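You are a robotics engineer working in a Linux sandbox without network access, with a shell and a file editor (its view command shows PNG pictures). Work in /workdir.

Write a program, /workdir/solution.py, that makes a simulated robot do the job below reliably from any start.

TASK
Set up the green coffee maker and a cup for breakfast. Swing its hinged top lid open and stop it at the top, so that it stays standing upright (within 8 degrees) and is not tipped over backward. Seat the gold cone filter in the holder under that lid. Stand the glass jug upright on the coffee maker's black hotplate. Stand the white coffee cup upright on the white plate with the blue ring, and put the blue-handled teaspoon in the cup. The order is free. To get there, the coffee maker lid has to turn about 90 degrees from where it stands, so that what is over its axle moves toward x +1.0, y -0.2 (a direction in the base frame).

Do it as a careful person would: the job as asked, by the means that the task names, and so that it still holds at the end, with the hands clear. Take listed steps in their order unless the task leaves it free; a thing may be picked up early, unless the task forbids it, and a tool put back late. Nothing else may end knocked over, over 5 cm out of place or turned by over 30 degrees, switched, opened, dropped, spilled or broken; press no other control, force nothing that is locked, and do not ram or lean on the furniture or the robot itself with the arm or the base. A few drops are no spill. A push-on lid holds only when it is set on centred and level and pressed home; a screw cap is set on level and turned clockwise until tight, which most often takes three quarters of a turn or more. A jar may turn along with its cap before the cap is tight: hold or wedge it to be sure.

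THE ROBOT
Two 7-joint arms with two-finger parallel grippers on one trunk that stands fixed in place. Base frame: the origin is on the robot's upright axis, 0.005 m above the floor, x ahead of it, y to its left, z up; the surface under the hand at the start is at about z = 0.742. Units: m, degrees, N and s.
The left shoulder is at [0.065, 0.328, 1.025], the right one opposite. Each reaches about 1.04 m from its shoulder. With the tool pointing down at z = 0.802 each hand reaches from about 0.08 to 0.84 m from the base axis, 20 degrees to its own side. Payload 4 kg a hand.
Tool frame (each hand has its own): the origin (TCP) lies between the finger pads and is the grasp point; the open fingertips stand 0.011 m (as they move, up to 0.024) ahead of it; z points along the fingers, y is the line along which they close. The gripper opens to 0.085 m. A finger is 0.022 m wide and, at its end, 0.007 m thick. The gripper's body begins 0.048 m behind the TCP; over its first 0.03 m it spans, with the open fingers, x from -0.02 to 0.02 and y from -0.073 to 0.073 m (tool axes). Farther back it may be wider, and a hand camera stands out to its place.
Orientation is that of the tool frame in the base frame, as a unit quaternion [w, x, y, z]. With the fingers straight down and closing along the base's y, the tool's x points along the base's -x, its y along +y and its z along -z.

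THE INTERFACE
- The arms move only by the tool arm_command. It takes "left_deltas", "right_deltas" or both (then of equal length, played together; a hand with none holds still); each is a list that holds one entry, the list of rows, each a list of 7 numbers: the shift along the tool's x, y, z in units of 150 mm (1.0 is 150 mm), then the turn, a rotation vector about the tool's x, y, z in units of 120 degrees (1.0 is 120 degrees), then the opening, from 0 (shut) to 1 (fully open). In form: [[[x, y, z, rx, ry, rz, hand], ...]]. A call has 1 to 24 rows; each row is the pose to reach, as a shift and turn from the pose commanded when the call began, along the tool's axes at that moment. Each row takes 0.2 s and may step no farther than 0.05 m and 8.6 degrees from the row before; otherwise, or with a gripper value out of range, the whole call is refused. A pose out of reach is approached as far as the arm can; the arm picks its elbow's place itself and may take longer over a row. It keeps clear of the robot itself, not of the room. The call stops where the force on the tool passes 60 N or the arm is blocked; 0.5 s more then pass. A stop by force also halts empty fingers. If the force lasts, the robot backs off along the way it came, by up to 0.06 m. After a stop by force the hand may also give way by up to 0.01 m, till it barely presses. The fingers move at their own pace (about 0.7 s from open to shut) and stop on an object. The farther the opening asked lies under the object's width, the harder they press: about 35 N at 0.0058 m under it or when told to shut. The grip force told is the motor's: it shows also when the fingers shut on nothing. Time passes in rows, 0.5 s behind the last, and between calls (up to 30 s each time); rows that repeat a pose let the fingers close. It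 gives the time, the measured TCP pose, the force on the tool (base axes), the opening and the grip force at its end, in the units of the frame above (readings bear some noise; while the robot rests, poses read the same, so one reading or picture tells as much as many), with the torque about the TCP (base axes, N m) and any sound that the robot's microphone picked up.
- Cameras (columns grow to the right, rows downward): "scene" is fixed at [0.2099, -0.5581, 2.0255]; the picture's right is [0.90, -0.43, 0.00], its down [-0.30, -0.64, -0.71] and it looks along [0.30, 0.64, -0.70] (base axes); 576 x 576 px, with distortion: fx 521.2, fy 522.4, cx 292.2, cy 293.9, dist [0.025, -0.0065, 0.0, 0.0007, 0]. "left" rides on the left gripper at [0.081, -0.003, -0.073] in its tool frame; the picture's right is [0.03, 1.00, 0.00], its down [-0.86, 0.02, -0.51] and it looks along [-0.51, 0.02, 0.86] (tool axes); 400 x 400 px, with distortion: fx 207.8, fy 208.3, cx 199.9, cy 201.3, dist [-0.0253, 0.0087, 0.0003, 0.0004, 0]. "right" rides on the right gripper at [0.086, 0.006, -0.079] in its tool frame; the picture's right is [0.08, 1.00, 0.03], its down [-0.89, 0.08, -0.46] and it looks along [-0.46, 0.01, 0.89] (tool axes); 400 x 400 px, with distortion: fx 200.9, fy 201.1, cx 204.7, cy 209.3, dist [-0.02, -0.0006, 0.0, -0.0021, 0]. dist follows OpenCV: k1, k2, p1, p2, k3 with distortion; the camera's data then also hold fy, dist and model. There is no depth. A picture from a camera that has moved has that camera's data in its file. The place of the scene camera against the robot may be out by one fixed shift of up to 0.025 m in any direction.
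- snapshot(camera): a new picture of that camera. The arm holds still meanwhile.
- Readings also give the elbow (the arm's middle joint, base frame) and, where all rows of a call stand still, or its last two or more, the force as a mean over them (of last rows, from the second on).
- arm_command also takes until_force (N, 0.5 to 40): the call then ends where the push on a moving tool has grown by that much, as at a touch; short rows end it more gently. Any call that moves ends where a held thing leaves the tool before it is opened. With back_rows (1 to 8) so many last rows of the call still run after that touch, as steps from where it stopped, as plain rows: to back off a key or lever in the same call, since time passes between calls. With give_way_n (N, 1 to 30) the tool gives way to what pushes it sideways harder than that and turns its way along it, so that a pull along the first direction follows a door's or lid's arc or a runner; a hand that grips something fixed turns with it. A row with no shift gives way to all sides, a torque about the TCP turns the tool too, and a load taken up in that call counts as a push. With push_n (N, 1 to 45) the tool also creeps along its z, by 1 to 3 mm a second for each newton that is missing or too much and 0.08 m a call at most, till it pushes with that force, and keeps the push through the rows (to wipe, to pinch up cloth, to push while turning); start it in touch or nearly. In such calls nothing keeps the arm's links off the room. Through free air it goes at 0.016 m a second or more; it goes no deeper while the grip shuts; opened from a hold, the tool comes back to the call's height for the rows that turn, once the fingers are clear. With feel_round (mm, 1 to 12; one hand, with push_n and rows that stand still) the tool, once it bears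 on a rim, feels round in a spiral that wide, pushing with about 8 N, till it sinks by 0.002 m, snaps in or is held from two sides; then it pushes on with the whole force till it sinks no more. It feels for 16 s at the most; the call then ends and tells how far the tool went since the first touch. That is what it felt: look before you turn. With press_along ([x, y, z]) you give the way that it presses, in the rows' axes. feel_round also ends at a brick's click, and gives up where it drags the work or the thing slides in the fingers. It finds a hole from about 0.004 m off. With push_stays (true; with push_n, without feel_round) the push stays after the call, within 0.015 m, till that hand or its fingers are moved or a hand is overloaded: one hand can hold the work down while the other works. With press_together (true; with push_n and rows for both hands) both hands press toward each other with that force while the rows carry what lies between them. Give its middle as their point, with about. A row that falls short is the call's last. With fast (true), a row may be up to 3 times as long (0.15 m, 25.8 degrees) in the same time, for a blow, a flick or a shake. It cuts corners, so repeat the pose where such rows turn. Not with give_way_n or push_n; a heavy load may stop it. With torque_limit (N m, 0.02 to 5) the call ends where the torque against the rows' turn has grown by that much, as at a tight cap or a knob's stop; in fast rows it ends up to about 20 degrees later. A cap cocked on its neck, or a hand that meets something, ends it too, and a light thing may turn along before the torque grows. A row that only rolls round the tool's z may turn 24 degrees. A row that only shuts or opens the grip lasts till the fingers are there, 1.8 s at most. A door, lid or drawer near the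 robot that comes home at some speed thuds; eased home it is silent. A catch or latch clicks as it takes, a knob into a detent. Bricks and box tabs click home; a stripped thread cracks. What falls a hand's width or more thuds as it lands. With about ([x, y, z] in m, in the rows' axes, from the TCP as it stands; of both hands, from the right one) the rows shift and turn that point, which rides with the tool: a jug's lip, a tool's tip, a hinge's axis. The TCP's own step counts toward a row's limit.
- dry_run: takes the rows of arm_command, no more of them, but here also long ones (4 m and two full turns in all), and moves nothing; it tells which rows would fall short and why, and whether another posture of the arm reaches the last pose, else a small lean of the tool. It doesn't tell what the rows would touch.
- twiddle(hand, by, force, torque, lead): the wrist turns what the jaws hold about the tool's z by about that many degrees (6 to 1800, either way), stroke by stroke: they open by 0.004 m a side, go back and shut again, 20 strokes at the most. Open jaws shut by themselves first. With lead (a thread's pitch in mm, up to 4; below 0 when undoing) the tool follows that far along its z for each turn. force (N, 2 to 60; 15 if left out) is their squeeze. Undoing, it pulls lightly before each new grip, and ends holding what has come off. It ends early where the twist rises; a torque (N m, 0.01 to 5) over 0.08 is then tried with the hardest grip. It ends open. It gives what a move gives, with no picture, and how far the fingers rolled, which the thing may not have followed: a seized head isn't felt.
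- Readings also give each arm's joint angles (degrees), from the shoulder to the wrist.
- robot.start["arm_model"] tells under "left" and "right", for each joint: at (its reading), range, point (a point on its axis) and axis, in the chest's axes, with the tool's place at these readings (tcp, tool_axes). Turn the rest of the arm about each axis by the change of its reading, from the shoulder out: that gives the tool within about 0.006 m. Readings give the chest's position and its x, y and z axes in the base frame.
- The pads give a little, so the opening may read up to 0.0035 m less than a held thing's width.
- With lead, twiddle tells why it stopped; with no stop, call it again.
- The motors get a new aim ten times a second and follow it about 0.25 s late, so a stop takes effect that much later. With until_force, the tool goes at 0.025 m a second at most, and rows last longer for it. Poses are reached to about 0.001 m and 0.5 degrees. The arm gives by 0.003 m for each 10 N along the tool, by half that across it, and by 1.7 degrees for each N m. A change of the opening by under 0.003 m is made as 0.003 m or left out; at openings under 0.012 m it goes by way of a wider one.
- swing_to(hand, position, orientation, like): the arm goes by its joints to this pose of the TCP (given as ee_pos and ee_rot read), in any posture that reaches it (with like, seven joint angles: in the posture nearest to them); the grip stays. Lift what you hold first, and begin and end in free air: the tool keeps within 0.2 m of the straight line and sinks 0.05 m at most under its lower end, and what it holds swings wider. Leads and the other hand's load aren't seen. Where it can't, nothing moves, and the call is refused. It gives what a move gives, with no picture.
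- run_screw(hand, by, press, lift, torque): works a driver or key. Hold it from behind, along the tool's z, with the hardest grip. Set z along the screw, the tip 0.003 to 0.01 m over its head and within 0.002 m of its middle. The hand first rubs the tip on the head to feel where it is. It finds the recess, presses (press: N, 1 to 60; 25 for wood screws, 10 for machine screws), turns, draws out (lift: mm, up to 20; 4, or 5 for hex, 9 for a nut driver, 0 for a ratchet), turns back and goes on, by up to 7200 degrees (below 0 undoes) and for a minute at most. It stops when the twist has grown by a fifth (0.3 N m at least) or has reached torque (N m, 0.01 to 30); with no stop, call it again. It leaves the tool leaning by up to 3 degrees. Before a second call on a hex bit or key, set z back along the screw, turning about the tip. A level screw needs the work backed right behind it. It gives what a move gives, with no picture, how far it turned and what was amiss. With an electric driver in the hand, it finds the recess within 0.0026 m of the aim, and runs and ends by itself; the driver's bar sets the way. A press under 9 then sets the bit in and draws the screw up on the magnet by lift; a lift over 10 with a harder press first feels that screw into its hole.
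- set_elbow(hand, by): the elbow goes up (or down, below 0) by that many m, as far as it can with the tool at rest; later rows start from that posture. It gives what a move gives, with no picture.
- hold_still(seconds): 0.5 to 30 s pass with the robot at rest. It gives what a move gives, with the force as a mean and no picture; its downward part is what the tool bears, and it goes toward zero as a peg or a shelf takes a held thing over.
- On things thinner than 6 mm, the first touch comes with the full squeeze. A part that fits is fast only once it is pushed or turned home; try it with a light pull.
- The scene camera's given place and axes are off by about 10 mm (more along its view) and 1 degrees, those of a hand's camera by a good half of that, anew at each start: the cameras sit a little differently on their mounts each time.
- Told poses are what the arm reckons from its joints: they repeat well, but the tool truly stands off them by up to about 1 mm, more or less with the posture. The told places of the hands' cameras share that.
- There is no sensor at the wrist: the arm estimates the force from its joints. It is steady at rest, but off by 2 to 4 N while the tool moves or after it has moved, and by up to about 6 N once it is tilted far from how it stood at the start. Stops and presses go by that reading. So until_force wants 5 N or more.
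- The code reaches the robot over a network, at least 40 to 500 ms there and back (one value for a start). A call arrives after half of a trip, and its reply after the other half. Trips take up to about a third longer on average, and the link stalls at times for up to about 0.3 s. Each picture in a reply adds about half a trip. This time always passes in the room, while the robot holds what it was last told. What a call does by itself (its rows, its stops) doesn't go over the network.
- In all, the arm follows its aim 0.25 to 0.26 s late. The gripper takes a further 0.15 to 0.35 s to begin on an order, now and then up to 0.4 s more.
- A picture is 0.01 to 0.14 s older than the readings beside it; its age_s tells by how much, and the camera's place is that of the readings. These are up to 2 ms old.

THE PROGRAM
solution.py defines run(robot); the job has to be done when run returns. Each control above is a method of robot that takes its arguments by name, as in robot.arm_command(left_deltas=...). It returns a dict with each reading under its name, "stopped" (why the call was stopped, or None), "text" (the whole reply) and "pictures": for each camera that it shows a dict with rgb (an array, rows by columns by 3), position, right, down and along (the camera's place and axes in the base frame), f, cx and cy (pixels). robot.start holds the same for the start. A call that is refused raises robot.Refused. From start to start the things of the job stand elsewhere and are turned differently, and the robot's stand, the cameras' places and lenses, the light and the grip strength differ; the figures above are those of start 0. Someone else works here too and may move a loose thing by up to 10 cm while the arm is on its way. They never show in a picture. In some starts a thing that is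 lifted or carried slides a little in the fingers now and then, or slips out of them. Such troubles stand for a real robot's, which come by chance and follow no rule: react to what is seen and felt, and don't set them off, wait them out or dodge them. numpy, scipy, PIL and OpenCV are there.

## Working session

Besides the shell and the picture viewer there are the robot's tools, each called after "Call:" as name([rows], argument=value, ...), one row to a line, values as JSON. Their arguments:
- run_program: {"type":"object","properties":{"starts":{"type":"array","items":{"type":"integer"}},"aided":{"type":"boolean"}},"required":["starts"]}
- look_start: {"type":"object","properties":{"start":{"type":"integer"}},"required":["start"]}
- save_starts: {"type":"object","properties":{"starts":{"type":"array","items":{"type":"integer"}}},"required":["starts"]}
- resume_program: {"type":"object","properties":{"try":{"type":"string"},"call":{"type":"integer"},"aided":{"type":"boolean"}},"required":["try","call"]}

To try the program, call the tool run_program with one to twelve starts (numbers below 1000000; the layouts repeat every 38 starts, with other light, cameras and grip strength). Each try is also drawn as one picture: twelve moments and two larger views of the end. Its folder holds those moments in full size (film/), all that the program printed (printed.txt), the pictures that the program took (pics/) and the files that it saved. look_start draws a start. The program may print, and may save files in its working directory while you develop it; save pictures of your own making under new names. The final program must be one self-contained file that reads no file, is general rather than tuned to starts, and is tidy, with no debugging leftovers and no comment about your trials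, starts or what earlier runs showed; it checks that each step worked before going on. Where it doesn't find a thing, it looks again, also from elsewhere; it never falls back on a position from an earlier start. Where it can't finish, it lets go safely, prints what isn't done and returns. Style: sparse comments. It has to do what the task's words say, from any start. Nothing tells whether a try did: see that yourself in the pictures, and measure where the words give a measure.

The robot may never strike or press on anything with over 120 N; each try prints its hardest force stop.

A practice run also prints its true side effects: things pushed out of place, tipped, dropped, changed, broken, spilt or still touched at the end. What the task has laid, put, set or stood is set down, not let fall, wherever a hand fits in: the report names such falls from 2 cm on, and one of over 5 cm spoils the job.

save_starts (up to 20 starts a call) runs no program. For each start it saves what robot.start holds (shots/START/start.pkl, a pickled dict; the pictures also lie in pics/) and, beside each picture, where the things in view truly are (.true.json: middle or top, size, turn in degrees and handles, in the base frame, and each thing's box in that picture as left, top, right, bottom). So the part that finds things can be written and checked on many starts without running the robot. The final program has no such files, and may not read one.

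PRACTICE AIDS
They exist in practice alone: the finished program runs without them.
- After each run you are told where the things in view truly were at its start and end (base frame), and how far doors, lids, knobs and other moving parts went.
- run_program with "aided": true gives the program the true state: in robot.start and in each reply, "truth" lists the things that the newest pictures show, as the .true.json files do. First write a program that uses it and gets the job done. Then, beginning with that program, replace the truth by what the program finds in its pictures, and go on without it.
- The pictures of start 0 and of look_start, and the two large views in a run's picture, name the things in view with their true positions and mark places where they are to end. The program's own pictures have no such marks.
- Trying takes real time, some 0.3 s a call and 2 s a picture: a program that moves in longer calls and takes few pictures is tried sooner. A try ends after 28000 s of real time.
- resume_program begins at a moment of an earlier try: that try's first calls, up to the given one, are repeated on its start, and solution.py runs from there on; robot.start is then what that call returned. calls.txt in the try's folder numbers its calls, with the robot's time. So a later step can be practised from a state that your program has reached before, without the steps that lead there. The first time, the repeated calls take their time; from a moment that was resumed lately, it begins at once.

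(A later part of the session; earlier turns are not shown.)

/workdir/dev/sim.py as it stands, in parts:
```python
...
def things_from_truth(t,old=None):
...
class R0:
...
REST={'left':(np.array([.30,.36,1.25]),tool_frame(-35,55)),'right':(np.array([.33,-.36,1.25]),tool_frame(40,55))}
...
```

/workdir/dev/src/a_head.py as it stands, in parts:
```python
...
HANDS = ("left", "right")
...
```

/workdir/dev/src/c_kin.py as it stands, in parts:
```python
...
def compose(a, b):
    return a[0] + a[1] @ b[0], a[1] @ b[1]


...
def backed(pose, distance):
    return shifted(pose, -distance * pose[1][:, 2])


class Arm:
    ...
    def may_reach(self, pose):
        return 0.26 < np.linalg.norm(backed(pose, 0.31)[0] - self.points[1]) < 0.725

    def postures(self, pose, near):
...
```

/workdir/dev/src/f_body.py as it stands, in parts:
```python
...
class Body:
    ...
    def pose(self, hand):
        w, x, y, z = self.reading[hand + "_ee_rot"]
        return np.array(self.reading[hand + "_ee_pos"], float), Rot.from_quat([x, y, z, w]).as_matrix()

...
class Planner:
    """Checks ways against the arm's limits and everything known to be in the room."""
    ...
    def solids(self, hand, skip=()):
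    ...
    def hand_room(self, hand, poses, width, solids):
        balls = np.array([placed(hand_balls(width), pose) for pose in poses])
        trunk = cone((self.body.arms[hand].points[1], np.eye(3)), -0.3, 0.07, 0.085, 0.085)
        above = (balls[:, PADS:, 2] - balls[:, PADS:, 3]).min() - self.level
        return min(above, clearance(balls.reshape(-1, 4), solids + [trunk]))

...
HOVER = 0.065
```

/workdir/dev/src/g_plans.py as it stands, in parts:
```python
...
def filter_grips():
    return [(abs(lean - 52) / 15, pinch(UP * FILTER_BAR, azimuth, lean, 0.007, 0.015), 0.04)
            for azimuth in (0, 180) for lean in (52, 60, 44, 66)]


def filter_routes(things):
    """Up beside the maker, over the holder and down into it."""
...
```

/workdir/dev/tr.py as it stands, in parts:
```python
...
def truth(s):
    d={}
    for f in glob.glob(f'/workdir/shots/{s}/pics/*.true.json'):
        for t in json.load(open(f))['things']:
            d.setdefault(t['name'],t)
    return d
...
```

```bash
cd /workdir/dev; cat src/c_kin.py src/d_things.py
```

```text
# ---------------------------------------------------------------- arm and room models

def between(start, poses, step, degrees):
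    """Poses in small steps from start through all the given ones."""
    path = []
    for (p0, R0), (p1, R1) in zip([start] + poses, poses):
        swing = rotvec(R0.T @ R1)
        count = int(max(np.linalg.norm(p1 - p0) / step, np.degrees(np.linalg.norm(swing)) / degrees)) + 1
        path += [(p0 + (p1 - p0) * t, R0 @ cv2.Rodrigues(swing * t)[0]) for t in np.arange(1, count + 1) / count]
    return path


def compose(a, b):
    return a[0] + a[1] @ b[0], a[1] @ b[1]


def inverse(a):
    return -a[1].T @ a[0], a[1].T


def shifted(pose, shift):
    return pose[0] + shift, pose[1]


def backed(pose, distance):
    return shifted(pose, -distance * pose[1][:, 2])


class Arm:
    SEEDS = np.radians([[0, -10, 0, 100, 0, 60, 0], [45, -30, 35, 105, 0, 55, 10], [100, -45, 75, 95, 10, 70, 50],
                        [-40, 35, -60, 80, 10, 60, 40], [-30, 20, 0, 70, 0, 50, 0], [-45, -25, -40, 105, 0, 55, -30],
                        [0, 5, 0, 90, 120, -70, -90], [0, 5, 0, 90, -120, -70, 90]])

    def __init__(self, model, chest, chest_axes):
        to_base = np.array(chest_axes, float).T
        self.home = np.radians(model["at"])
        self.limits = np.radians(model["range"])
        self.points = chest + np.array(model["point"]) @ to_base.T
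        self.axes = np.array([unit(to_base @ a) for a in model["axis"]])
        self.links = np.diff(np.vstack([self.points, chest + to_base @ model["tcp"]]), axis=0)
        self.tool_axes = Rot.from_matrix(to_base @ np.array(model["tool_axes"]).T).as_matrix()

    def forward(self, q):
        """Tool pose, joint places and joint axes."""
        R, p = np.eye(3), self.points[0]
        joints, axes = np.empty((7, 3)), np.empty((7, 3))
        for i, change in enumerate(self.axes * (q - self.home)[:, None]):
            joints[i], axes[i] = p, R @ self.axes[i]
            R = R @ cv2.Rodrigues(change)[0]
            p = p + R @ self.links[i]
        return (p, R @ self.tool_axes), joints, axes

    def settle(self, q, pose, rounds):
        """Least joint motion from q to the pose, as the arm's own controller goes."""
        for _ in range(rounds):
            (p, R), joints, axes = self.forward(q)
            error = np.concatenate([pose[0] - p, cv2.Rodrigues(pose[1] @ R.T)[0].ravel()])
            if np.abs(error).max() < 3e-4:
                return q
            J = np.hstack([np.cross(axes, p - joints), axes]).T
            change = J.T @ np.linalg.solve(J @ J.T + 1e-5 * np.eye(6), error)
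            q = q + change / max(1.0, np.abs(change).max() / 0.5)
        return None

    def slack(self, q):
        """Degrees left to the nearest joint limit, counting a nearly straight elbow as one."""
        return np.degrees(min((q - self.limits[:, 0]).min(), (self.limits[:, 1] - q).min(), q[3] - 0.3))

    def may_reach(self, pose):
        return 0.26 < np.linalg.norm(backed(pose, 0.31)[0] - self.points[1]) < 0.725

    def postures(self, pose, near):
        found = []
        for seed in [near, *self.SEEDS]:
            q = self.settle(seed, pose, 25)
            if q is not None:
                q = wrap(q, 2 * np.pi)
                if self.slack(q) > 6 and all(np.abs(q - other).max() > 0.25 for other in found):
                    found.append(q)
        return sorted(found, key=lambda q: np.linalg.norm(q - near) - 0.04 * min(self.slack(q), 30))

    def follow(self, q, poses):
        """The postures on a straight way through the poses, or None if the arm cannot keep to it."""
        track = [q]
        for pose in between(self.forward(q)[0], poses, 0.02, 5):
            q = self.settle(q, pose, 6)
            if q is None or self.slack(q) < min(5, self.slack(track[0]) - 1) or np.abs(q - track[-1]).max() > 0.3:
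                return None
            track.append(q)
        return track


def hand_balls(width):
    """Balls (x, y, z, radius) that cover the hand in the tool frame; the pads come first."""
    tip, gap = fingertip(width), width / 2
    balls = [(x, side * (gap + 0.004), tip - back, 0.004)
             for side in (-1, 1) for x in (-0.007, 0.007) for back in (0.004, 0.017, 0.03)]
    for side in (-1, 1):
        balls += [(0, side * (gap + 0.012), tip - 0.047, 0.017), (0, side * (0.035 + 0.6 * gap), -0.042, 0.016),
                  (0, side * (0.053 + 0.2 * gap), -0.066, 0.015), (0, side * (0.04 + 0.45 * gap), -0.088, 0.016),
                  (0, side * 0.018, -0.068, 0.022), (0.064, side * 0.03, -0.161, 0.021)]
    balls += [(0, 0, -0.1, 0.033), (0, 0, -0.13, 0.042), (0, 0, -0.17, 0.042), (0, 0, -0.21, 0.044),
              (0, 0, -0.26, 0.055), (0, 0, -0.31, 0.07), (0.085, 0, -0.102, 0.026), (0.055, 0, -0.118, 0.013),
              (-0.043, 0, -0.099, 0.02), (-0.043, 0, -0.115, 0.02)]
    return np.array(balls)


PADS = 12


def placed(balls, pose):
    return np.column_stack([pose[0] + balls[:, :3] @ pose[1].T, balls[:, 3]])


def link_balls(joints):
    t = np.linspace(0.2, 1, 6)[:, None]
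    centres = np.vstack([joints[1] + (joints[3] - joints[1]) * t, joints[3] + (joints[5] - joints[3]) * t])
    return np.column_stack([centres, np.full(len(centres), 0.068)])


def box(pose, low, high):
    middle, half = (np.array(high) + low) / 2, (np.array(high) - low) / 2

    def distance(points):
        out = np.abs((points - pose[0]) @ pose[1] - middle) - half
        return np.linalg.norm(np.maximum(out, 0), axis=1) + np.minimum(out.max(1), 0)
    return distance


def cone(pose, low, high, low_radius, high_radius):
    def distance(points):
        x, y, z = ((points - pose[0]) @ pose[1]).T
        side = np.hypot(x, y) - np.interp(z, [low, high], [low_radius, high_radius])
        end = np.maximum(low - z, z - high)
        return np.hypot(np.maximum(side, 0), np.maximum(end, 0)) + np.minimum(np.maximum(side, end), 0)
    return distance


def cloud(balls):
    return lambda points: (np.linalg.norm(points[:, None] - balls[:, :3], axis=2) - balls[:, 3]).min(1)


def clearance(balls, solids):
    return min((solid(balls[:, :3]) - balls[:, 3]).min() for solid in solids)


# ---------------------------------------------------------------- shapes of the things
# Each thing's frame has its origin under its middle (the maker's: under the hotplate) and z up.
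# x points to the maker's back, to a handle, along the filter's bar, or to the spoon's bowl.

HOTPLATE_HEIGHT, HOTPLATE_RADIUS = 0.03, 0.058
HOLDER_TOP = 0.305
HINGE = np.array([0.181, 0.0, 0.312])
COLLAR_TOP, COLLAR_BOTTOM, COLLAR_RADIUS = 0.136, 0.109, 0.051
JUG_GRIP = np.array([0.079, 0.0, 0.127])
FILTER_RIM, FILTER_RADIUS, FILTER_BAR = 0.086, 0.059, 0.104
CUP_HEIGHT = 1.705  # in radii


def standing(place, yaw=0.0, **more):
    return Thing(pose=(np.asarray(place, float), turn(UP, yaw)), **more)


def yaw_of(pose):
    return bearing(pose[1][:, 0])


def tilt_of(pose):
    return float(np.degrees(np.arccos(np.clip(pose[1][2, 2], -1, 1))))


def lid_pose(maker, angle):
    return compose(maker.pose, (HINGE, turn([0, 1, 0], angle)))


def solids_of(name, thing):
    """The thing's solids; the part that the fingers take is listed under the thing's name and 'grip'."""
    pose = thing.pose
    if name == "maker":
        lid = lid_pose(thing, thing.lid)
        return {"base": box(pose, (-0.09, -0.08, 0), (0.185, 0.08, HOTPLATE_HEIGHT)),
                "column": box(pose, (0.066, -0.078, 0), (0.185, 0.078, HOLDER_TOP)),
                "holder": cone(pose, 0.189, 0.265, 0.061, 0.074),
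                "rim": cloud(placed(np.array([(*heading(a)[:2] * 0.071, 0.294, 0.012) for a in range(0, 360, 12)]), pose)),
                "lid": box(lid, (-0.2, -0.083, -0.007), (0.005, 0.083, 0.011)),
                "lid front": cone(compose(lid, (HINGE * [-1, 0, 0], np.eye(3))), -0.007, 0.011, 0.088, 0.088),
                "tab": box(lid, (-0.279, -0.027, -0.005), (-0.25, 0.027, 0.005)),
                "wall": box(pose, (0.27, -2, -1), (1, 2, 2)),
                "hood": box(pose, (-0.24, 0.23, 0.68), (1, 1, 2)),
                "shelf": box(pose, (0.02, -2, 0.57), (1, -0.4, 2)),
                "tap": box(pose, (0.05, -0.85, 0), (1, -0.52, 0.17))}
    if name == "jug":
        return {"body": cone(pose, 0, 0.137, 0.066, 0.051), "grip": box(pose, (0.05, -0.011, 0.04), (0.112, 0.011, 0.14))}
    if name == "filter":
        return {"body": cone(pose, 0, 0.089, 0.028, 0.063), "grip": box(pose, (-0.06, -0.004, 0.08), (0.06, 0.004, 0.108))}
    if name == "cup":
        r = thing.radius
        return {"grip": cone(pose, 0, CUP_HEIGHT * r, r, r), "handle": box(pose, (r, -0.004, 0.3 * r), (1.95 * r, 0.004, 1.6 * r))}
    if name == "spoon":
        half = thing.length / 2
        return {"grip": box(pose, (-half, -0.014, 0), (half, 0.014, 0.009))}
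    return {"body": cone(pose, 0, thing.height, thing.radius, thing.radius)}


def balls_of(name, thing):
    """Balls that cover a carried thing, in its frame."""
    if name == "spoon":
        return np.array([(x * thing.length, 0, 0.004, 0.01) for x in np.linspace(-0.45, 0.42, 7)])
    if name == "cup":
        r = thing.radius
        rings, extra = [(0.4 * r, 0.3 * r, 0.3 * r), (0.7 * r, 0.9 * r, 0.35 * r), (0.7 * r, 1.4 * r, 0.35 * r)], [(1.5 * r, 0, r, 0.5 * r)]
    elif name == "jug":
        rings, extra = [(0.05, 0.012, 0.012), (0.042, 0.045, 0.02), (0.036, 0.085, 0.02), (0.04, 0.125, 0.012)], [(0.099, 0, 0.06, 0.015)]
    else:
        rings, extra = [(0.02, 0.008, 0.008), (0.028, 0.042, 0.016), (0.054, 0.082, 0.009)], []
    return np.array([(*(heading(a)[:2] * ring), z, ball) for ring, z, ball in rings for a in range(0, 360, 30)] + extra)
```

```bash
cd /workdir/dev; cat src/f_body.py src/g_plans.py
```

```text
# ---------------------------------------------------------------- moving the robot

class Body:
    def __init__(self, robot):
        self.robot, self.reading = robot, robot.start
        chest = np.array(robot.start["chest position"])
        self.arms = {h: Arm(robot.start["arm_model"][h], chest, robot.start["chest axes"]) for h in HANDS}
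        self.opening = {h: self.width(h) for h in HANDS}
        self.mounts = {name: np.zeros(6) for name in (*HANDS, "scene")}

    def pose(self, hand):
        w, x, y, z = self.reading[hand + "_ee_rot"]
        return np.array(self.reading[hand + "_ee_pos"], float), Rot.from_quat([x, y, z, w]).as_matrix()

    def joints(self, hand):
        return np.radians(self.reading[hand + "_joint angles"])

    def width(self, hand):
        return float(self.reading[hand + "_grip_width"])

    def balls(self, hand, q=None):
        pose, joints, _ = self.arms[hand].forward(self.joints(hand) if q is None else q)
        return np.vstack([placed(hand_balls(self.width(hand)), pose), link_balls(joints)])

    def view(self, camera, reply=None):
        picture = (reply or self.robot.snapshot(camera=camera))["pictures"][camera]
        if camera == "scene":
            return View(picture, camera, self.mounts[camera])
        return View(picture, camera, self.mounts[camera], self.pose(camera), self.width(camera))

    def send(self, hand, steps, **guard):
        opening = float(np.clip(self.opening[hand] / FULL_OPEN, 0, 1))
        rows = [[*map(float, step), opening] for step in steps]
        self.reading = self.robot.arm_command(**{hand + "_deltas": [rows]}, **guard)
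        return self.reading["stopped"]

    def move(self, hand, poses, step=0.03, degrees=7, **guard):
        """Straight through the poses; returns why it stopped short, or None."""
        path = between(self.pose(hand), poses, step, degrees)
        for first in range(0, len(path), 24):
            p0, R0 = self.pose(hand)
            if first and np.linalg.norm(p0 - path[first - 1][0]) > 0.012:
                return "fell short"
            steps = [[*(R0.T @ (p - p0) / 0.15), *(np.degrees(rotvec(R0.T @ R)) / 120)] for p, R in path[first:first + 24]]
            stopped = self.send(hand, steps, **guard)
            if stopped:
                return stopped
        return "fell short" if np.linalg.norm(self.pose(hand)[0] - path[-1][0]) > 0.012 else None

    def grip(self, hand, opening):
        self.opening[hand] = opening
        self.send(hand, np.zeros((4, 6)))
        return self.width(hand)

    def swing(self, hand, goal):
        """By the joints to a posture, in pieces short enough to keep to the checked way."""
        start = self.joints(hand)
        count = int(np.abs(goal - start).max() / 0.9) + 1
        for t in np.arange(1, count + 1) / count:
            q = start + (goal - start) * t
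            p, R = self.arms[hand].forward(q)[0]
            x, y, z, w = Rot.from_matrix(R).as_quat().tolist()
            self.reading = self.robot.swing_to(hand=hand, position=p.tolist(), orientation=[w, x, y, z], like=np.degrees(q).tolist())
            if self.reading["stopped"] or np.abs(self.joints(hand) - q).max() > 0.3:
                return False
        return True


class Planner:
    """Checks ways against the arm's limits and everything known to be in the room."""

    def __init__(self, body, things):
        self.body, self.things = body, things
        self.level = 0.9

    def solids(self, hand, skip=()):
        origin = (np.zeros(3), np.eye(3))
        other = HANDS[hand == "left"]
        found = [cloud(self.body.balls(other)[PADS:] + [0, 0, 0, 0.03]),
                 box(origin, (-0.1, -0.06, 0), (0.03, 0.06, 2)), box(origin, (-0.15, -0.13, 1.43), (0.11, 0.13, 2))]
        for name, thing in self.things.items():
            found += [solid for part, solid in solids_of(name, thing).items() if name not in skip and (name, part) not in skip]
        return found

    def hand_room(self, hand, poses, width, solids):
        balls = np.array([placed(hand_balls(width), pose) for pose in poses])
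        trunk = cone((self.body.arms[hand].points[1], np.eye(3)), -0.3, 0.07, 0.085, 0.085)
        above = (balls[:, PADS:, 2] - balls[:, PADS:, 3]).min() - self.level
        return min(above, clearance(balls.reshape(-1, 4), solids + [trunk]))

    def track(self, hand, q, poses, solids):
        """The last posture of a straight way through the poses, if the arm's links pass."""
        arm = self.body.arms[hand]
        postures = arm.follow(q, poses)
        if postures is None:
            return None
        balls = np.vstack([link_balls(arm.forward(q)[1]) for q in postures[::-2]])
        free = clearance(balls, solids) > 0.004 and (balls[:, 2] - balls[:, 3]).min() > self.level + 0.01
        return postures[-1] if free else None

    def entry(self, hand, poses, solids):
        """A posture at the first pose from which the arm can follow the others."""
        for q in self.body.arms[hand].postures(poses[0], self.body.joints(hand)):
            if self.track(hand, q, poses[1:], solids) is not None:
                return q
        return None

    def swing_room(self, hand, a, b, solids):
        """Least room on a swing, where less is asked for close to its ends."""
        arm, width = self.body.arms[hand], self.body.width(hand)
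        count = int(np.abs(b - a).max() / 0.05) + 2
        states = [arm.forward(a + (b - a) * t) for t in np.linspace(0, 1, count)]
        tips = np.array([state[0][0] for state in states])
        wanted = np.minimum(0.02, 0.2 * np.minimum(*(np.linalg.norm(tips - tips[k], axis=1) for k in (0, -1))))
        balls = np.array([np.vstack([placed(hand_balls(width), pose), link_balls(joints)]) for pose, joints, _ in states])
        balls[..., 3] += wanted[:, None]
        balls = balls.reshape(-1, 4)
        own = self.hand_room(hand, [state[0] for state in states], width, [])
        return min(own, clearance(balls, solids), (balls[:, 2] - balls[:, 3]).min() - self.level)

    def way(self, hand, goal):
        """Postures to swing through to the goal."""
        arm, start, solids = self.body.arms[hand], self.body.joints(hand), self.solids(hand)
        least = min(0.0, *(self.swing_room(hand, q, q, solids) - 0.001 for q in (start, goal)))
        if self.swing_room(hand, start, goal, solids) >= least:
            return [goal]
        random = np.random.default_rng(0)
        middles = [(start + goal) / 2 + random.normal(0, spread, 7) for spread in np.linspace(0.15, 1.0, 400)]
        for middle in middles:
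            legs = (middle, middle), (start, middle), (middle, goal)
            if arm.slack(middle) > 5 and all(self.swing_room(hand, a, b, solids) >= (0.03 if a is b else least) for a, b in legs):
                return [middle, goal]
        raise Failed(f"no free way for the {hand} arm")

    def travel(self, hand, goal):
        for _ in range(3):
            if np.abs(self.body.joints(hand) - goal).max() < 0.02:
                return
            if all(self.body.swing(hand, q) for q in self.way(hand, goal)):
                return
        raise Failed(f"the {hand} arm does not get through")

    def go(self, hand, pose):
        """Takes the hand to the pose if there is room for it; tells whether there was."""
        solids = self.solids(hand)
        if self.hand_room(hand, [pose], self.body.width(hand), solids) < 0.012:
            return False
        q = self.entry(hand, [pose], solids)
        if q is not None:
            self.travel(hand, q)
        return q is not None

    def carry(self, name, hands, grips, routes, touches=()):
        """The best way to take a thing and lead it along a route.

        grips: (cost, tool pose in the thing's frame, opening); routes: (cost, the thing's poses).
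        """
        thing, options = self.things[name], []
        load = balls_of(name, thing)
        for hand in hands:
            arm = self.body.arms[hand]
            at_pick, on_way = self.solids(hand, [(name, "grip")]), self.solids(hand, [name])
            for_load = self.solids(hand, [name, *touches])
            least = min(0.004, clearance(placed(load, thing.pose), for_load) - 0.002)
            open_routes = [(cost, route) for cost, route in routes if least < clearance(
                np.vstack([placed(load, pose) for pose in between(thing.pose, route, 0.02, 12)]), for_load)]
            for grip_cost, grip, opening in grips:
                take = compose(thing.pose, grip)
                reach = [backed(take, d) for d in (HOVER, HOVER / 2, 0)]
                room = self.hand_room(hand, reach, opening, at_pick) if all(map(arm.may_reach, reach)) else -1
                if room < 0.002:
                    continue
                for route_cost, route in open_routes:
                    poses = [compose(pose, grip) for pose in route]
                    poses = [reach[0], take, *poses, backed(poses[-1], HOVER)]
                    if all(map(arm.may_reach, poses)):
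                        options.append(Thing(cost=grip_cost + route_cost + 300 * max(0.0, 0.014 - room), hand=hand, grip=grip,
                                             opening=opening, route=route, poses=poses, solids=on_way, room=room))
        for option in sorted(options, key=lambda o: o.cost)[:400]:
            path = between(option.poses[2], option.poses[3:], 0.025, 10)
            if self.hand_room(option.hand, path, option.opening, option.solids) > min(0.008, option.room):
                option.posture = self.entry(option.hand, option.poses, option.solids)
                if option.posture is not None:
                    return option
        return None


HOVER = 0.065


# ---------------------------------------------------------------- grips and routes

def pinch(point, azimuth, lean, width, depth=0.018, roll=0):
    """The tool pose whose fingertips, shut to that width, end so far past the point."""
    R = tool_frame(azimuth, lean, roll)
    return np.asarray(point, float) + R[:, 2] * (depth - fingertip(width)), R


def in_maker(maker, u, v, z):
    return maker.pose[0] + maker.pose[1] @ [u, v, z]


def jug_grips():
    return [(abs(lean - 68) / 15, pinch(JUG_GRIP, 180, lean, 0.02), 0.05) for lean in (68, 60, 76)]


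def jug_routes(things):
    """Up to just over the hotplate's height, then in under the holder with the handle outward."""
    maker, (p, R) = things["maker"], things["jug"].pose
    z = HOTPLATE_HEIGHT + 0.011
    routes = []
    for handle, side in itertools.product(range(105, 256, 15), (135, 155, 180)):
        end = maker.pose[1] @ turn(UP, handle)
        gate = in_maker(maker, *heading(side)[:2] * 0.145, z)
        route = [(at(p, gate[2]), R), (gate, end), (in_maker(maker, -0.001, 0, z), end), (in_maker(maker, -0.001, 0, HOTPLATE_HEIGHT), end)]
        routes.append((abs(handle - 150) / 60 + abs(side - 150) / 60 + np.linalg.norm(rotvec(R.T @ end)) / 2, route))
    return routes


def filter_grips():
    return [(abs(lean - 52) / 15, pinch(UP * FILTER_BAR, azimuth, lean, 0.007, 0.015), 0.04)
            for azimuth in (0, 180) for lean in (52, 60, 44, 66)]


def filter_routes(things):
    """Up beside the maker, over the holder and down into it."""
    maker, (p, R) = things["maker"], things["filter"].pose
    over = in_maker(maker, 0, 0, HOLDER_TOP + 0.018)
    beside = over + 0.165 * unit(at(p - over, 0))
    routes = []
    for yaw, swing in itertools.product(range(0, 360, 15), (0, -15, 15)):
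        end = turn(UP, yaw)
        high = end @ turn([0, 1, 0], swing)
        route = [(p + UP * 0.03, R), (at(p, p[2] + 0.13), R), (beside, high), (over, high), (over - UP * 0.07, end), (in_maker(maker, 0, 0, 0.2), end)]
        routes.append((abs(swing) / 8 + np.linalg.norm(rotvec(R.T @ end)) / 2, route))
    return routes


def turning_grips(name):
    """Grips from above, with which the wrist can turn a thing where it stands."""
    point, width, opening = (JUG_GRIP + [-0.004, 0, 0.002], 0.02, 0.05) if name == "jug" else (UP * FILTER_BAR, 0.007, 0.04)
    leans = (0, 15, 30, 45) if name == "jug" else (0, -20, 20)
    return [(abs(lean - 15) / 60, pinch(point, 180, lean, width, 0.014, roll), opening) for lean in leans for roll in (0, 180)]


def turning_routes(thing, goals):
    """goals: (cost, place, yaw)."""
    p, yaw = thing.pose[0], yaw_of(thing.pose)
    routes = []
    for cost, place, goal in goals:
        short = wrap(goal - yaw)
        for angle in (short, short - np.copysign(360, short)):
            if abs(angle) < 230:
                route = [(p + (place - p) * t + UP * 0.012, turn(UP, yaw + angle * t)) for t in (0, 1 / 3, 2 / 3, 1)]
                routes.append((cost + abs(angle) / 180, route + [(place, route[-1][1])]))
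    return routes


def cup_grips(cup):
    r = cup.radius
    return [(abs(lean - 25) / 30 + roll / 180, pinch(UP * 1.2 * r, azimuth, lean, 2 * r, 0.012, roll), FULL_OPEN)
            for azimuth in range(0, 360, 15) for lean, roll in ((25, 0), (10, 0), (40, 0), (55, 0), (5, 180), (20, 180))]


def cup_routes(things):
    maker, plate, (p, R) = things["maker"], things["plate"], things["cup"].pose
    goal, z = plate.pose[0], plate.pose[0][2] + plate.height + 0.014
    routes = []
    for angle, detour in itertools.product(range(-120, 121, 30), (0, 0.05, 0.1)):
        middle = (p + goal) / 2
        middle = middle + detour * unit(at(middle - maker.pose[0], 0))
        end = turn(UP, yaw_of((p, R)) + angle)
        route = [(at(p, z), R), (at(middle, z), turn(UP, angle / 2) @ R), (at(goal, z), end), (goal + UP * 0.3 * plate.height, end)]
        routes.append((abs(angle) / 120 + detour * 5, route))
    return routes


def spoon_grips(spoon):
    grips = []
    for along, lean, roll, side in itertools.product((-0.28, -0.2, -0.36), (20, 10, 30, 0, -12), (0, 180), (0, -12, 12)):
        R = turn([1, 0, 0], side) @ tool_frame(0, lean, roll)
        lowest = 0.011 * abs(R[2, 0]) + 0.016 * abs(R[2, 1])
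        tip = np.array([along * spoon.length + 0.007 * np.sign(lean), 0, lowest + 0.001])
        grips.append((abs(along + 0.28) * 8 + abs(lean - 18) / 20 + abs(side) / 5, (tip - R[:, 2] * fingertip(0.008), R), 0.032))
    return grips


def spoon_routes(things):
    """Bowl first and steeply down into the cup, then over till the handle is near the rim."""
    spoon, cup = things["spoon"], things["cup"]
    (p, R), floor, r = spoon.pose, cup.pose[0], cup.radius

    def by_tip(tip, azimuth, slope):
        axes = turn(UP, azimuth) @ turn([0, 1, 0], slope)
        return tip - axes @ [spoon.length / 2, 0, 0.004], axes

    routes = []
    for azimuth, detour in itertools.product(range(0, 360, 15), (0, 0.07)):
        above = floor + UP * (CUP_HEIGHT * r + 0.015)
        ahead = heading(azimuth) * r
        middle = at((p + floor) / 2, above[2] + 0.02)
        middle = middle + detour * unit(at(middle - things["maker"].pose[0], 0))
        angle = wrap(azimuth - yaw_of(spoon.pose))
        route = [(p + UP * 0.03, R), (middle, turn(UP, angle / 2) @ R @ turn([0, 1, 0], 20)), by_tip(above, azimuth, 65),
                 by_tip(floor + 0.2 * ahead + UP * 0.7 * r, azimuth, 65), by_tip(floor + 0.3 * ahead + UP * 0.21 * r, azimuth, 55)]
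        routes.append((abs(angle) / 120 + detour * 5, route))
    return routes


def lid_push(maker, angles, azimuth, leans):
    """Poses of the shut fingers with the upper edge of their tips under the lid's front."""
    poses = []
    for angle in angles:
        R = maker.pose[1] @ tool_frame(azimuth, np.interp(angle, [0, 90], leans))
        reach = np.interp(angle, [0, 10, 30], [0.267, 0.255, 0.245])
        touch = compose(lid_pose(maker, angle), (np.array([-reach, 0, -0.007]), np.eye(3)))[0]
        poses.append((touch - R @ [0.011, 0.006 * np.clip(azimuth / 5, -1, 1), fingertip(0)], R))
    return poses
```

```bash
cd /workdir/dev; cat e4.py sim.py lib.py tr.py mont.py vis.py
```

```text
import pickle
REST = {"left": (np.array([0.30, 0.36, 1.25]), tool_frame(-35, 55)), "right": (np.array([0.33, -0.36, 1.25]), tool_frame(40, 55))}

class Job:
    def __init__(s, robot):
        s.body = Body(robot); s.things = {}; s.planner = Planner(s.body, s.things); s.shots = []; s.truth = {}
        for c in ('left', 'right', 'scene'): s.snap(c, 'start', robot.start)
    def snap(s, cam, tag, reply=None):
        reply = reply or s.body.robot.snapshot(camera=cam)
        v = s.body.view(cam, reply); v.tag = tag
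        s.truth.update({t['name']: t for t in reply['truth']}); v.truth = dict(s.truth)
        s.things.update(things_from_truth(s.truth)); s.planner.level = s.things['maker'].pose[0][2]
        v.hands = {h: (s.body.pose(h), s.body.width(h)) for h in HANDS}
        s.shots.append(dict(vars(v), rgb=v.rgb.astype(np.uint8), cam=cam))
    def say(s, h, tag, r=None):
        b = s.body
        print(f"  {b.reading['time']} {tag} {h} p{np.round(b.pose(h)[0],4)} F{b.reading[h+'_ft_force']} w{b.width(h)} g{b.reading[h+'_gripper_force']} {r} {[v for k,v in b.reading.items() if 'sound' in k or 'heard' in k]}")
    def tell(s, name):
        k = {'jug':'coffee jug','filter':'coffee filter','cup':'coffee cup','spoon':'teaspoon'}[name]
        print('     ', {a: b for a, b in s.truth[k].items() if a in ('centre','yaw','tilt','foot_top_z')})
    def survey(s):
        P = s.planner
        for h in HANDS: P.go(h, REST[h]); s.say(h, 'rest')
        for c in ('left', 'right', 'scene'): s.snap(c, 'survey')
        for h, p, az, lean in (('left', (.42, .2, 1.15), -75, 28), ('left', (.43, .28, 1.17), -55, 70), ('right', (.52, -.2, 1.16), 75, 30), ('right', (.55, -.2, 1.18), 15, 68)):
            if P.go(h, (np.array(p), tool_frame(az, lean))): s.snap(h, 'survey')
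            else: print('no view', h, p)
            if lean > 60: P.go(h, REST[h])
    def shift(s, name, grips, routes, touches, land, hands=HANDS):
        b, P = s.body, s.planner
        for _ in range(3):
            o = P.carry(name, hands, grips(), routes(), touches)
            if o is None: print('no plan', name); return False
            h = o.hand; other = HANDS[h == 'left']
            P.go(other, REST[other])
            print(name, h, round(o.cost, 1), round(o.room, 3), np.degrees(o.posture).round())
            b.grip(h, o.opening); P.travel(h, o.posture); s.say(h, 'hover', np.degrees(b.joints(h) - o.posture).round())
            was = s.things[name].pose[0]
            s.snap(h, 'hover ' + name)
            if apart(was, s.things[name].pose[0]) < .003: break
            print('MOVED', name, was, s.things[name].pose[0])
        s.say(h, 'reach', b.move(h, [o.poses[1]], 0.01))
        b.grip(h, 0); s.say(h, 'shut')
        w0 = b.width(h)
        for tag, poses, kw in (('lift', o.poses[2:3], dict(step=.01)), ('over', o.poses[3:land], dict(step=.02)), ('near', o.poses[land:-2], dict(step=.005, until_force=8)), ('down', [shifted(o.poses[-2], -UP * (.03 if name == 'filter' else 0 if name == 'spoon' else .002))], dict(step=.003, until_force=6))):
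            if not poses: continue
            s.say(h, tag, b.move(h, poses, **kw))
            lost = b.width(h) < w0 * .5 or w0 < .003
            if tag in ('lift', 'over', 'down') or lost: s.snap(h, tag + ' ' + name); s.tell(name)
            if tag == 'over' or lost: s.snap(other, tag + ' ' + name)
            if lost:
                print('LOST', b.reading['text'][:0]); s.snap('scene', 'lost'); s.tell(name)
                b.grip(h, o.opening); b.move(h, [backed(b.pose(h), HOVER)], 0.015); P.go(h, REST[h]); s.snap(h, 'lost'); s.tell(name)
                s.again = getattr(s, 'again', 0) + 1
                return s.shift(name, grips, routes, touches, land, hands) if s.things[name].tilt < 10 and s.again < 4 else True
        b.grip(h, o.opening); s.say(h, 'open')
        s.say(h, 'back', b.move(h, [backed(b.pose(h), HOVER)], 0.015)); s.snap(h, 'left ' + name); s.tell(name)
        P.go(h, REST[h])
        return True
    def lid(s):
        b, P, m = s.body, s.planner, s.things['maker']
        for h, az, leans in [(h, a * (1 if h == 'right' else -1), l) for l in ((90, 100), (82, 108)) for a in (15, 25, 5) for h in ('right', 'left')]:
            arc = lid_push(m, np.arange(0, 91, 5), az, leans)
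            under = shifted(arc[0], -UP * .008)
            poses = [backed(under, .06), under, *arc, backed(arc[-1], .06)]
            q = P.entry(h, poses, P.solids(h))
            if q is not None: break
        print('lid', h, az, leans, np.degrees(q).round()); other = HANDS[h == 'left']
        b.grip(h, 0); P.travel(h, q); s.snap(h, 'hover lid')
        s.say(h, 'under', b.move(h, [under], .01, until_force=8))
        for a, c in ((0, 3), (3, 16), (16, 19)):
            s.say(h, 'arc', b.move(h, arc[a:c], .012)); s.snap(h, 'lid'); print(5 * (c - 1), s.things['maker'].lid)
        b.move(h, [poses[-1]], .01); s.snap(h, 'left lid'); s.snap(other, 'left lid'); s.snap('scene', 'left lid'); print(s.things['maker'].lid)
        P.go(h, REST[h])

def run(robot):
    j = Job(robot); th = j.things
    try:
        j.survey()
        jug = lambda: j.shift('jug', jug_grips, lambda: jug_routes(th), [('maker', 'base'), ('maker', 'column')], -3)
        if not jug():
            j.shift('jug', lambda: turning_grips('jug'), lambda: turning_routes(th['jug'], [(abs(y - 115) / 40, th['jug'].pose[0], y) for y in (115, 100, 130)]), [], -2)
            jug()
        j.lid()
        j.shift('filter', filter_grips, lambda: filter_routes(th), [('maker', 'holder'), ('maker', 'rim'), ('maker', 'column')], -3)
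        j.shift('cup', lambda: cup_grips(th['cup']), lambda: cup_routes(th), ['plate'], -2, ['right'])
        j.shift('spoon', lambda: spoon_grips(th['spoon']), lambda: spoon_routes(th), ['plate', 'cup'], -3, ['right'])
        for c in ('left', 'right', 'scene'): j.snap(c, 'end')
    finally:
        pickle.dump(j.shots, open('shots.pkl', 'wb'))
# offline planner check on the true layouts
from lib import *
from tr import *
import time,sys
def things_from_truth(t,old=None):
    o={}
    h=t.get('coffee maker hotplate')
    if h:
        l=t.get('coffee maker lid')
        yaw=bearing(np.array(l['pivot'])-h['top']) if l else h['yaw']+90
        o['maker']=standing(np.array(h['top'])-UP*.03,yaw,lid=l['now'] if l else 0)
    for n,k in (('jug','coffee jug'),('filter','coffee filter'),('cup','coffee cup'),('plate','side plate'),('spoon','teaspoon'),('roll','kitchen roll')):
        x=t.get(k)
        if not x: continue
        p=at(x['centre'],x['foot_top_z'][0]); s=x['size']
        if n in('jug','cup'): p=p-heading(x['yaw'])*(s[0]-s[1])/2
        o[n]=standing(p,x['yaw'],radius=s[1]/2,height=s[2],length=s[0],tilt=x['tilt'])
    x=t.get('washing-up liquid cap')
    if x: o['bottle']=standing(at(x['centre'],x['foot_top_z'][1]-.192),radius=.037,height=.192)
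    return o
class R0:
    def __init__(s,i): s.start=start(i)
REST={'left':(np.array([.30,.36,1.25]),tool_frame(-35,55)),'right':(np.array([.33,-.36,1.25]),tool_frame(40,55))}
def desc(o,T):
    if o is None: return 'NONE %.1fs'%(time.time()-T)
    z=o.poses[1][1][:,2]; e=o.poses[-1][1][:,2]
    return '%s c%.1f r%2d %d/%d>%d/%d %.1fs'%(o.hand[0],o.cost,o.room*1000,bearing(z),np.degrees(np.arccos(-z[2])),bearing(e),np.degrees(np.arccos(-e[2])),time.time()-T)
if __name__=='__main__':
  for i in eval(sys.argv[1]):
    b=Body(R0(i)); th=things_from_truth(truth(i)); P=Planner(b,th); P.level=th['maker'].pose[0][2]
    th['roll']=standing(in_maker(th['maker'],.205,-.17,0),radius=.052,height=.215)
    for h in HANDS: b.reading[h+'_joint angles']=np.degrees(b.arms[h].postures(REST[h],Arm.SEEDS[1])[0])
    out=[]
    T=time.time(); o=P.carry('jug',HANDS,jug_grips(),jug_routes(th),[('maker','base'),('maker','column')])
    if o is None:
        j=th['jug']; o=P.carry('jug',HANDS,turning_grips('jug'),turning_routes(j,[(abs(y-115)/40,j.pose[0],y) for y in (115,100,130)])); out.append('turn '+desc(o,T))
        if o: j.pose=o.route[-1]
        T=time.time(); o=P.carry('jug',HANDS,jug_grips(),jug_routes(th),[('maker','base'),('maker','column')])
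    out.append('J '+desc(o,T))
    if o: th['jug'].pose=o.route[-1]
    th['maker'].lid=90
    for n,g,r,t in (('filter',lambda:filter_grips(),filter_routes,[('maker','holder'),('maker','rim'),('maker','column')]),('cup',lambda:cup_grips(th['cup']),cup_routes,['plate']),('spoon',lambda:spoon_grips(th['spoon']),spoon_routes,['cup','plate'])):
        T=time.time(); o=P.carry(n,HANDS,g(),r(th),t); out.append(n[0].upper()+' '+desc(o,T))
        if o: th[n].pose=o.route[-1]
    print(i,' | '.join(out),flush=True)
import glob,pickle
for f in sorted(glob.glob('/workdir/dev/src/*.py')): exec(compile(open(f).read(),f,'exec'))
def from_quat(q): return Rot.from_quat([q[1],q[2],q[3],q[0]]).as_matrix()
def load_old(run):
    S=pickle.load(open(run+'/shots.pkl','rb')); M={k:np.zeros(6) for k in ('left','right','scene')}
    V=[]
    for s in S:
        c=s['cam']; l=s['last']
        V.append(View(s,c,M[c]) if c=='scene' else View(s,c,M[c],(np.array(l[c+'_ee_pos']),from_quat(l[c+'_ee_rot'])),l[c+'_grip_width']))
    return V
import json,glob,pickle,numpy as np
def truth(s):
    d={}
    for f in glob.glob(f'/workdir/shots/{s}/pics/*.true.json'):
        for t in json.load(open(f))['things']:
            d.setdefault(t['name'],t)
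    return d
def start(s): return pickle.load(open(f'/workdir/shots/{s}/start.pkl','rb'))
import sys,pickle,cv2,numpy as np
def montage(ims,out,cols=3,size=600,labels=None):
    o=[]
    for k,im in enumerate(ims):
        im=cv2.resize(np.ascontiguousarray(im[:,:,::-1]),(size,size),interpolation=cv2.INTER_CUBIC)
        cv2.putText(im,str(labels[k] if labels else k),(5,20),0,.6,(0,0,255),2); o.append(im)
    while len(o)%cols: o.append(o[0]*0)
    cv2.imwrite(out,np.vstack([np.hstack(o[r:r+cols]) for r in range(0,len(o),cols)]))
if __name__=='__main__':
    S=pickle.load(open(sys.argv[1]+'/shots.pkl','rb'))
    idx=eval(sys.argv[2]) if len(sys.argv)>2 and sys.argv[2]!='all' else range(len(S))
    montage([S[i]['rgb'] for i in idx],'/workdir/dev/a.png',int(sys.argv[3]) if len(sys.argv)>3 else 3,int(sys.argv[4]) if len(sys.argv)>4 else 600,[f"{i} {S[i]['cam']} {S[i]['tag']}" for i in idx])
import numpy as np,cv2,pickle
def proj(d,P):
    A=np.array([d['right'],d['down'],d['along']]); q=(np.asarray(P,float)-d['position'])@A.T
    x,y=q[...,0]/q[...,2],q[...,1]/q[...,2]; k1,k2,p1,p2,k3=d['dist']; r=x*x+y*y; g=1+k1*r+k2*r*r
    return np.stack([d['f']*(x*g+2*p1*x*y+p2*(r+2*x*x))+d['cx'],d['fy']*(y*g+p1*(r+2*y*y)+2*p2*x*y)+d['cy']],-1)
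def plane(d,o,a,b,ra,rb,res=.0005,grid=.02,pf=None):
    A,B=np.meshgrid(np.arange(*ra,res),np.arange(rb[1],rb[0],-res))
    P=np.array(o)+A[...,None]*np.array(a)+B[...,None]*np.array(b)
    uv=(pf(P) if pf else proj(d,P)).astype(np.float32)
    im=cv2.remap(np.ascontiguousarray(d['rgb'][:,:,::-1]),uv[...,0],uv[...,1],cv2.INTER_CUBIC)
    ov=im.copy()
    for v in np.arange(np.ceil(ra[0]/grid-1e-6),ra[1]/grid)*grid:
        c=int(round((v-ra[0])/res)); cv2.line(ov,(c,0),(c,9999),(0,255,255),1)
    for v in np.arange(np.ceil(rb[0]/grid-1e-6),rb[1]/grid)*grid:
        c=int(round((rb[1]-v)/res)); cv2.line(ov,(0,c),(9999,c),(0,255,255),1)
    im=cv2.addWeighted(im,.7,ov,.3,0)
    for v in np.arange(np.ceil(ra[0]/grid-1e-6),ra[1]/grid)*grid:
        cv2.putText(im,'%d'%round(v*1000),(int((v-ra[0])/res)-8,12),0,.35,(0,0,255),1)
    for v in np.arange(np.ceil(rb[0]/grid-1e-6),rb[1]/grid)*grid:
        cv2.putText(im,'%d'%round(v*1000),(0,int((rb[1]-v)/res)+4),0,.35,(0,0,255),1)
    return im
```

```bash
cd /workdir/dev; cat > t1.py <<'E'
from sim import *
for i in (0,1):
    b=Body(R0(i)); th=things_from_truth(truth(i)); P=Planner(b,th); P.level=th['maker'].pose[0][2]
    for h in HANDS: b.reading[h+'_joint angles']=np.degrees(b.arms[h].postures(REST[h],Arm.SEEDS[1])[0])
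    th['maker'].lid=90
    f=th['filter']
    for hand in HANDS:
        arm=b.arms[hand]
        for c,g,op in filter_grips():
            take=compose(f.pose,g); reach=[backed(take,d) for d in (HOVER,HOVER/2,0)]
            n=sum(all(arm.may_reach(compose(p,g)) for p in r) for _,r in filter_routes(th))
            print(hand,round(c,2),all(map(arm.may_reach,reach)),round(P.hand_room(hand,reach,op,P.solids(hand,[('filter','grip')])),4),round(P.hand_room(hand,reach,op,P.solids(hand,['filter'])),4),n)
E
python t1.py
```

```text
left 0.0 False 0.0001 0.0845 0
left 0.53 False 0.0006 0.0675 0
left 0.53 False -0.0001 0.0885 0
left 0.93 False 0.0011 0.0493 0
left 0.0 True 0.0001 0.0003 21
left 0.53 True -0.0184 -0.0184 25
left 0.53 True -0.0001 0.0301 16
left 0.93 True -0.0236 -0.0236 27
right 0.0 True 0.0001 0.0845 14
right 0.53 True 0.0006 0.0675 17
right 0.53 True -0.0001 0.0885 10
right 0.93 True 0.0011 0.0493 22
right 0.0 True 0.0001 0.0003 14
right 0.53 False -0.0184 -0.0184 17
right 0.53 True -0.0001 0.0301 10
right 0.93 False -0.0236 -0.0236 0
left 0.0 True 0.0001 0.0454 17
left 0.53 True 0.0006 0.052 21
left 0.53 True -0.0001 0.0519 12
left 0.93 True 0.0011 0.0567 25
left 0.0 False 0.0001 0.0058 0
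left 0.53 False 0.0006 0.0345 0
left 0.53 False -0.0077 -0.0077 0
left 0.93 False 0.0011 0.0593 0
right 0.0 True 0.0001 0.0454 12
right 0.53 True 0.0006 0.052 15
right 0.53 True -0.0001 0.0519 8
right 0.93 True 0.0011 0.0567 20
right 0.0 True 0.0001 0.098 12
right 0.53 True 0.0006 0.0866 15
right 0.53 True -0.0001 0.0976 8
right 0.93 True 0.0011 0.0679 20
```

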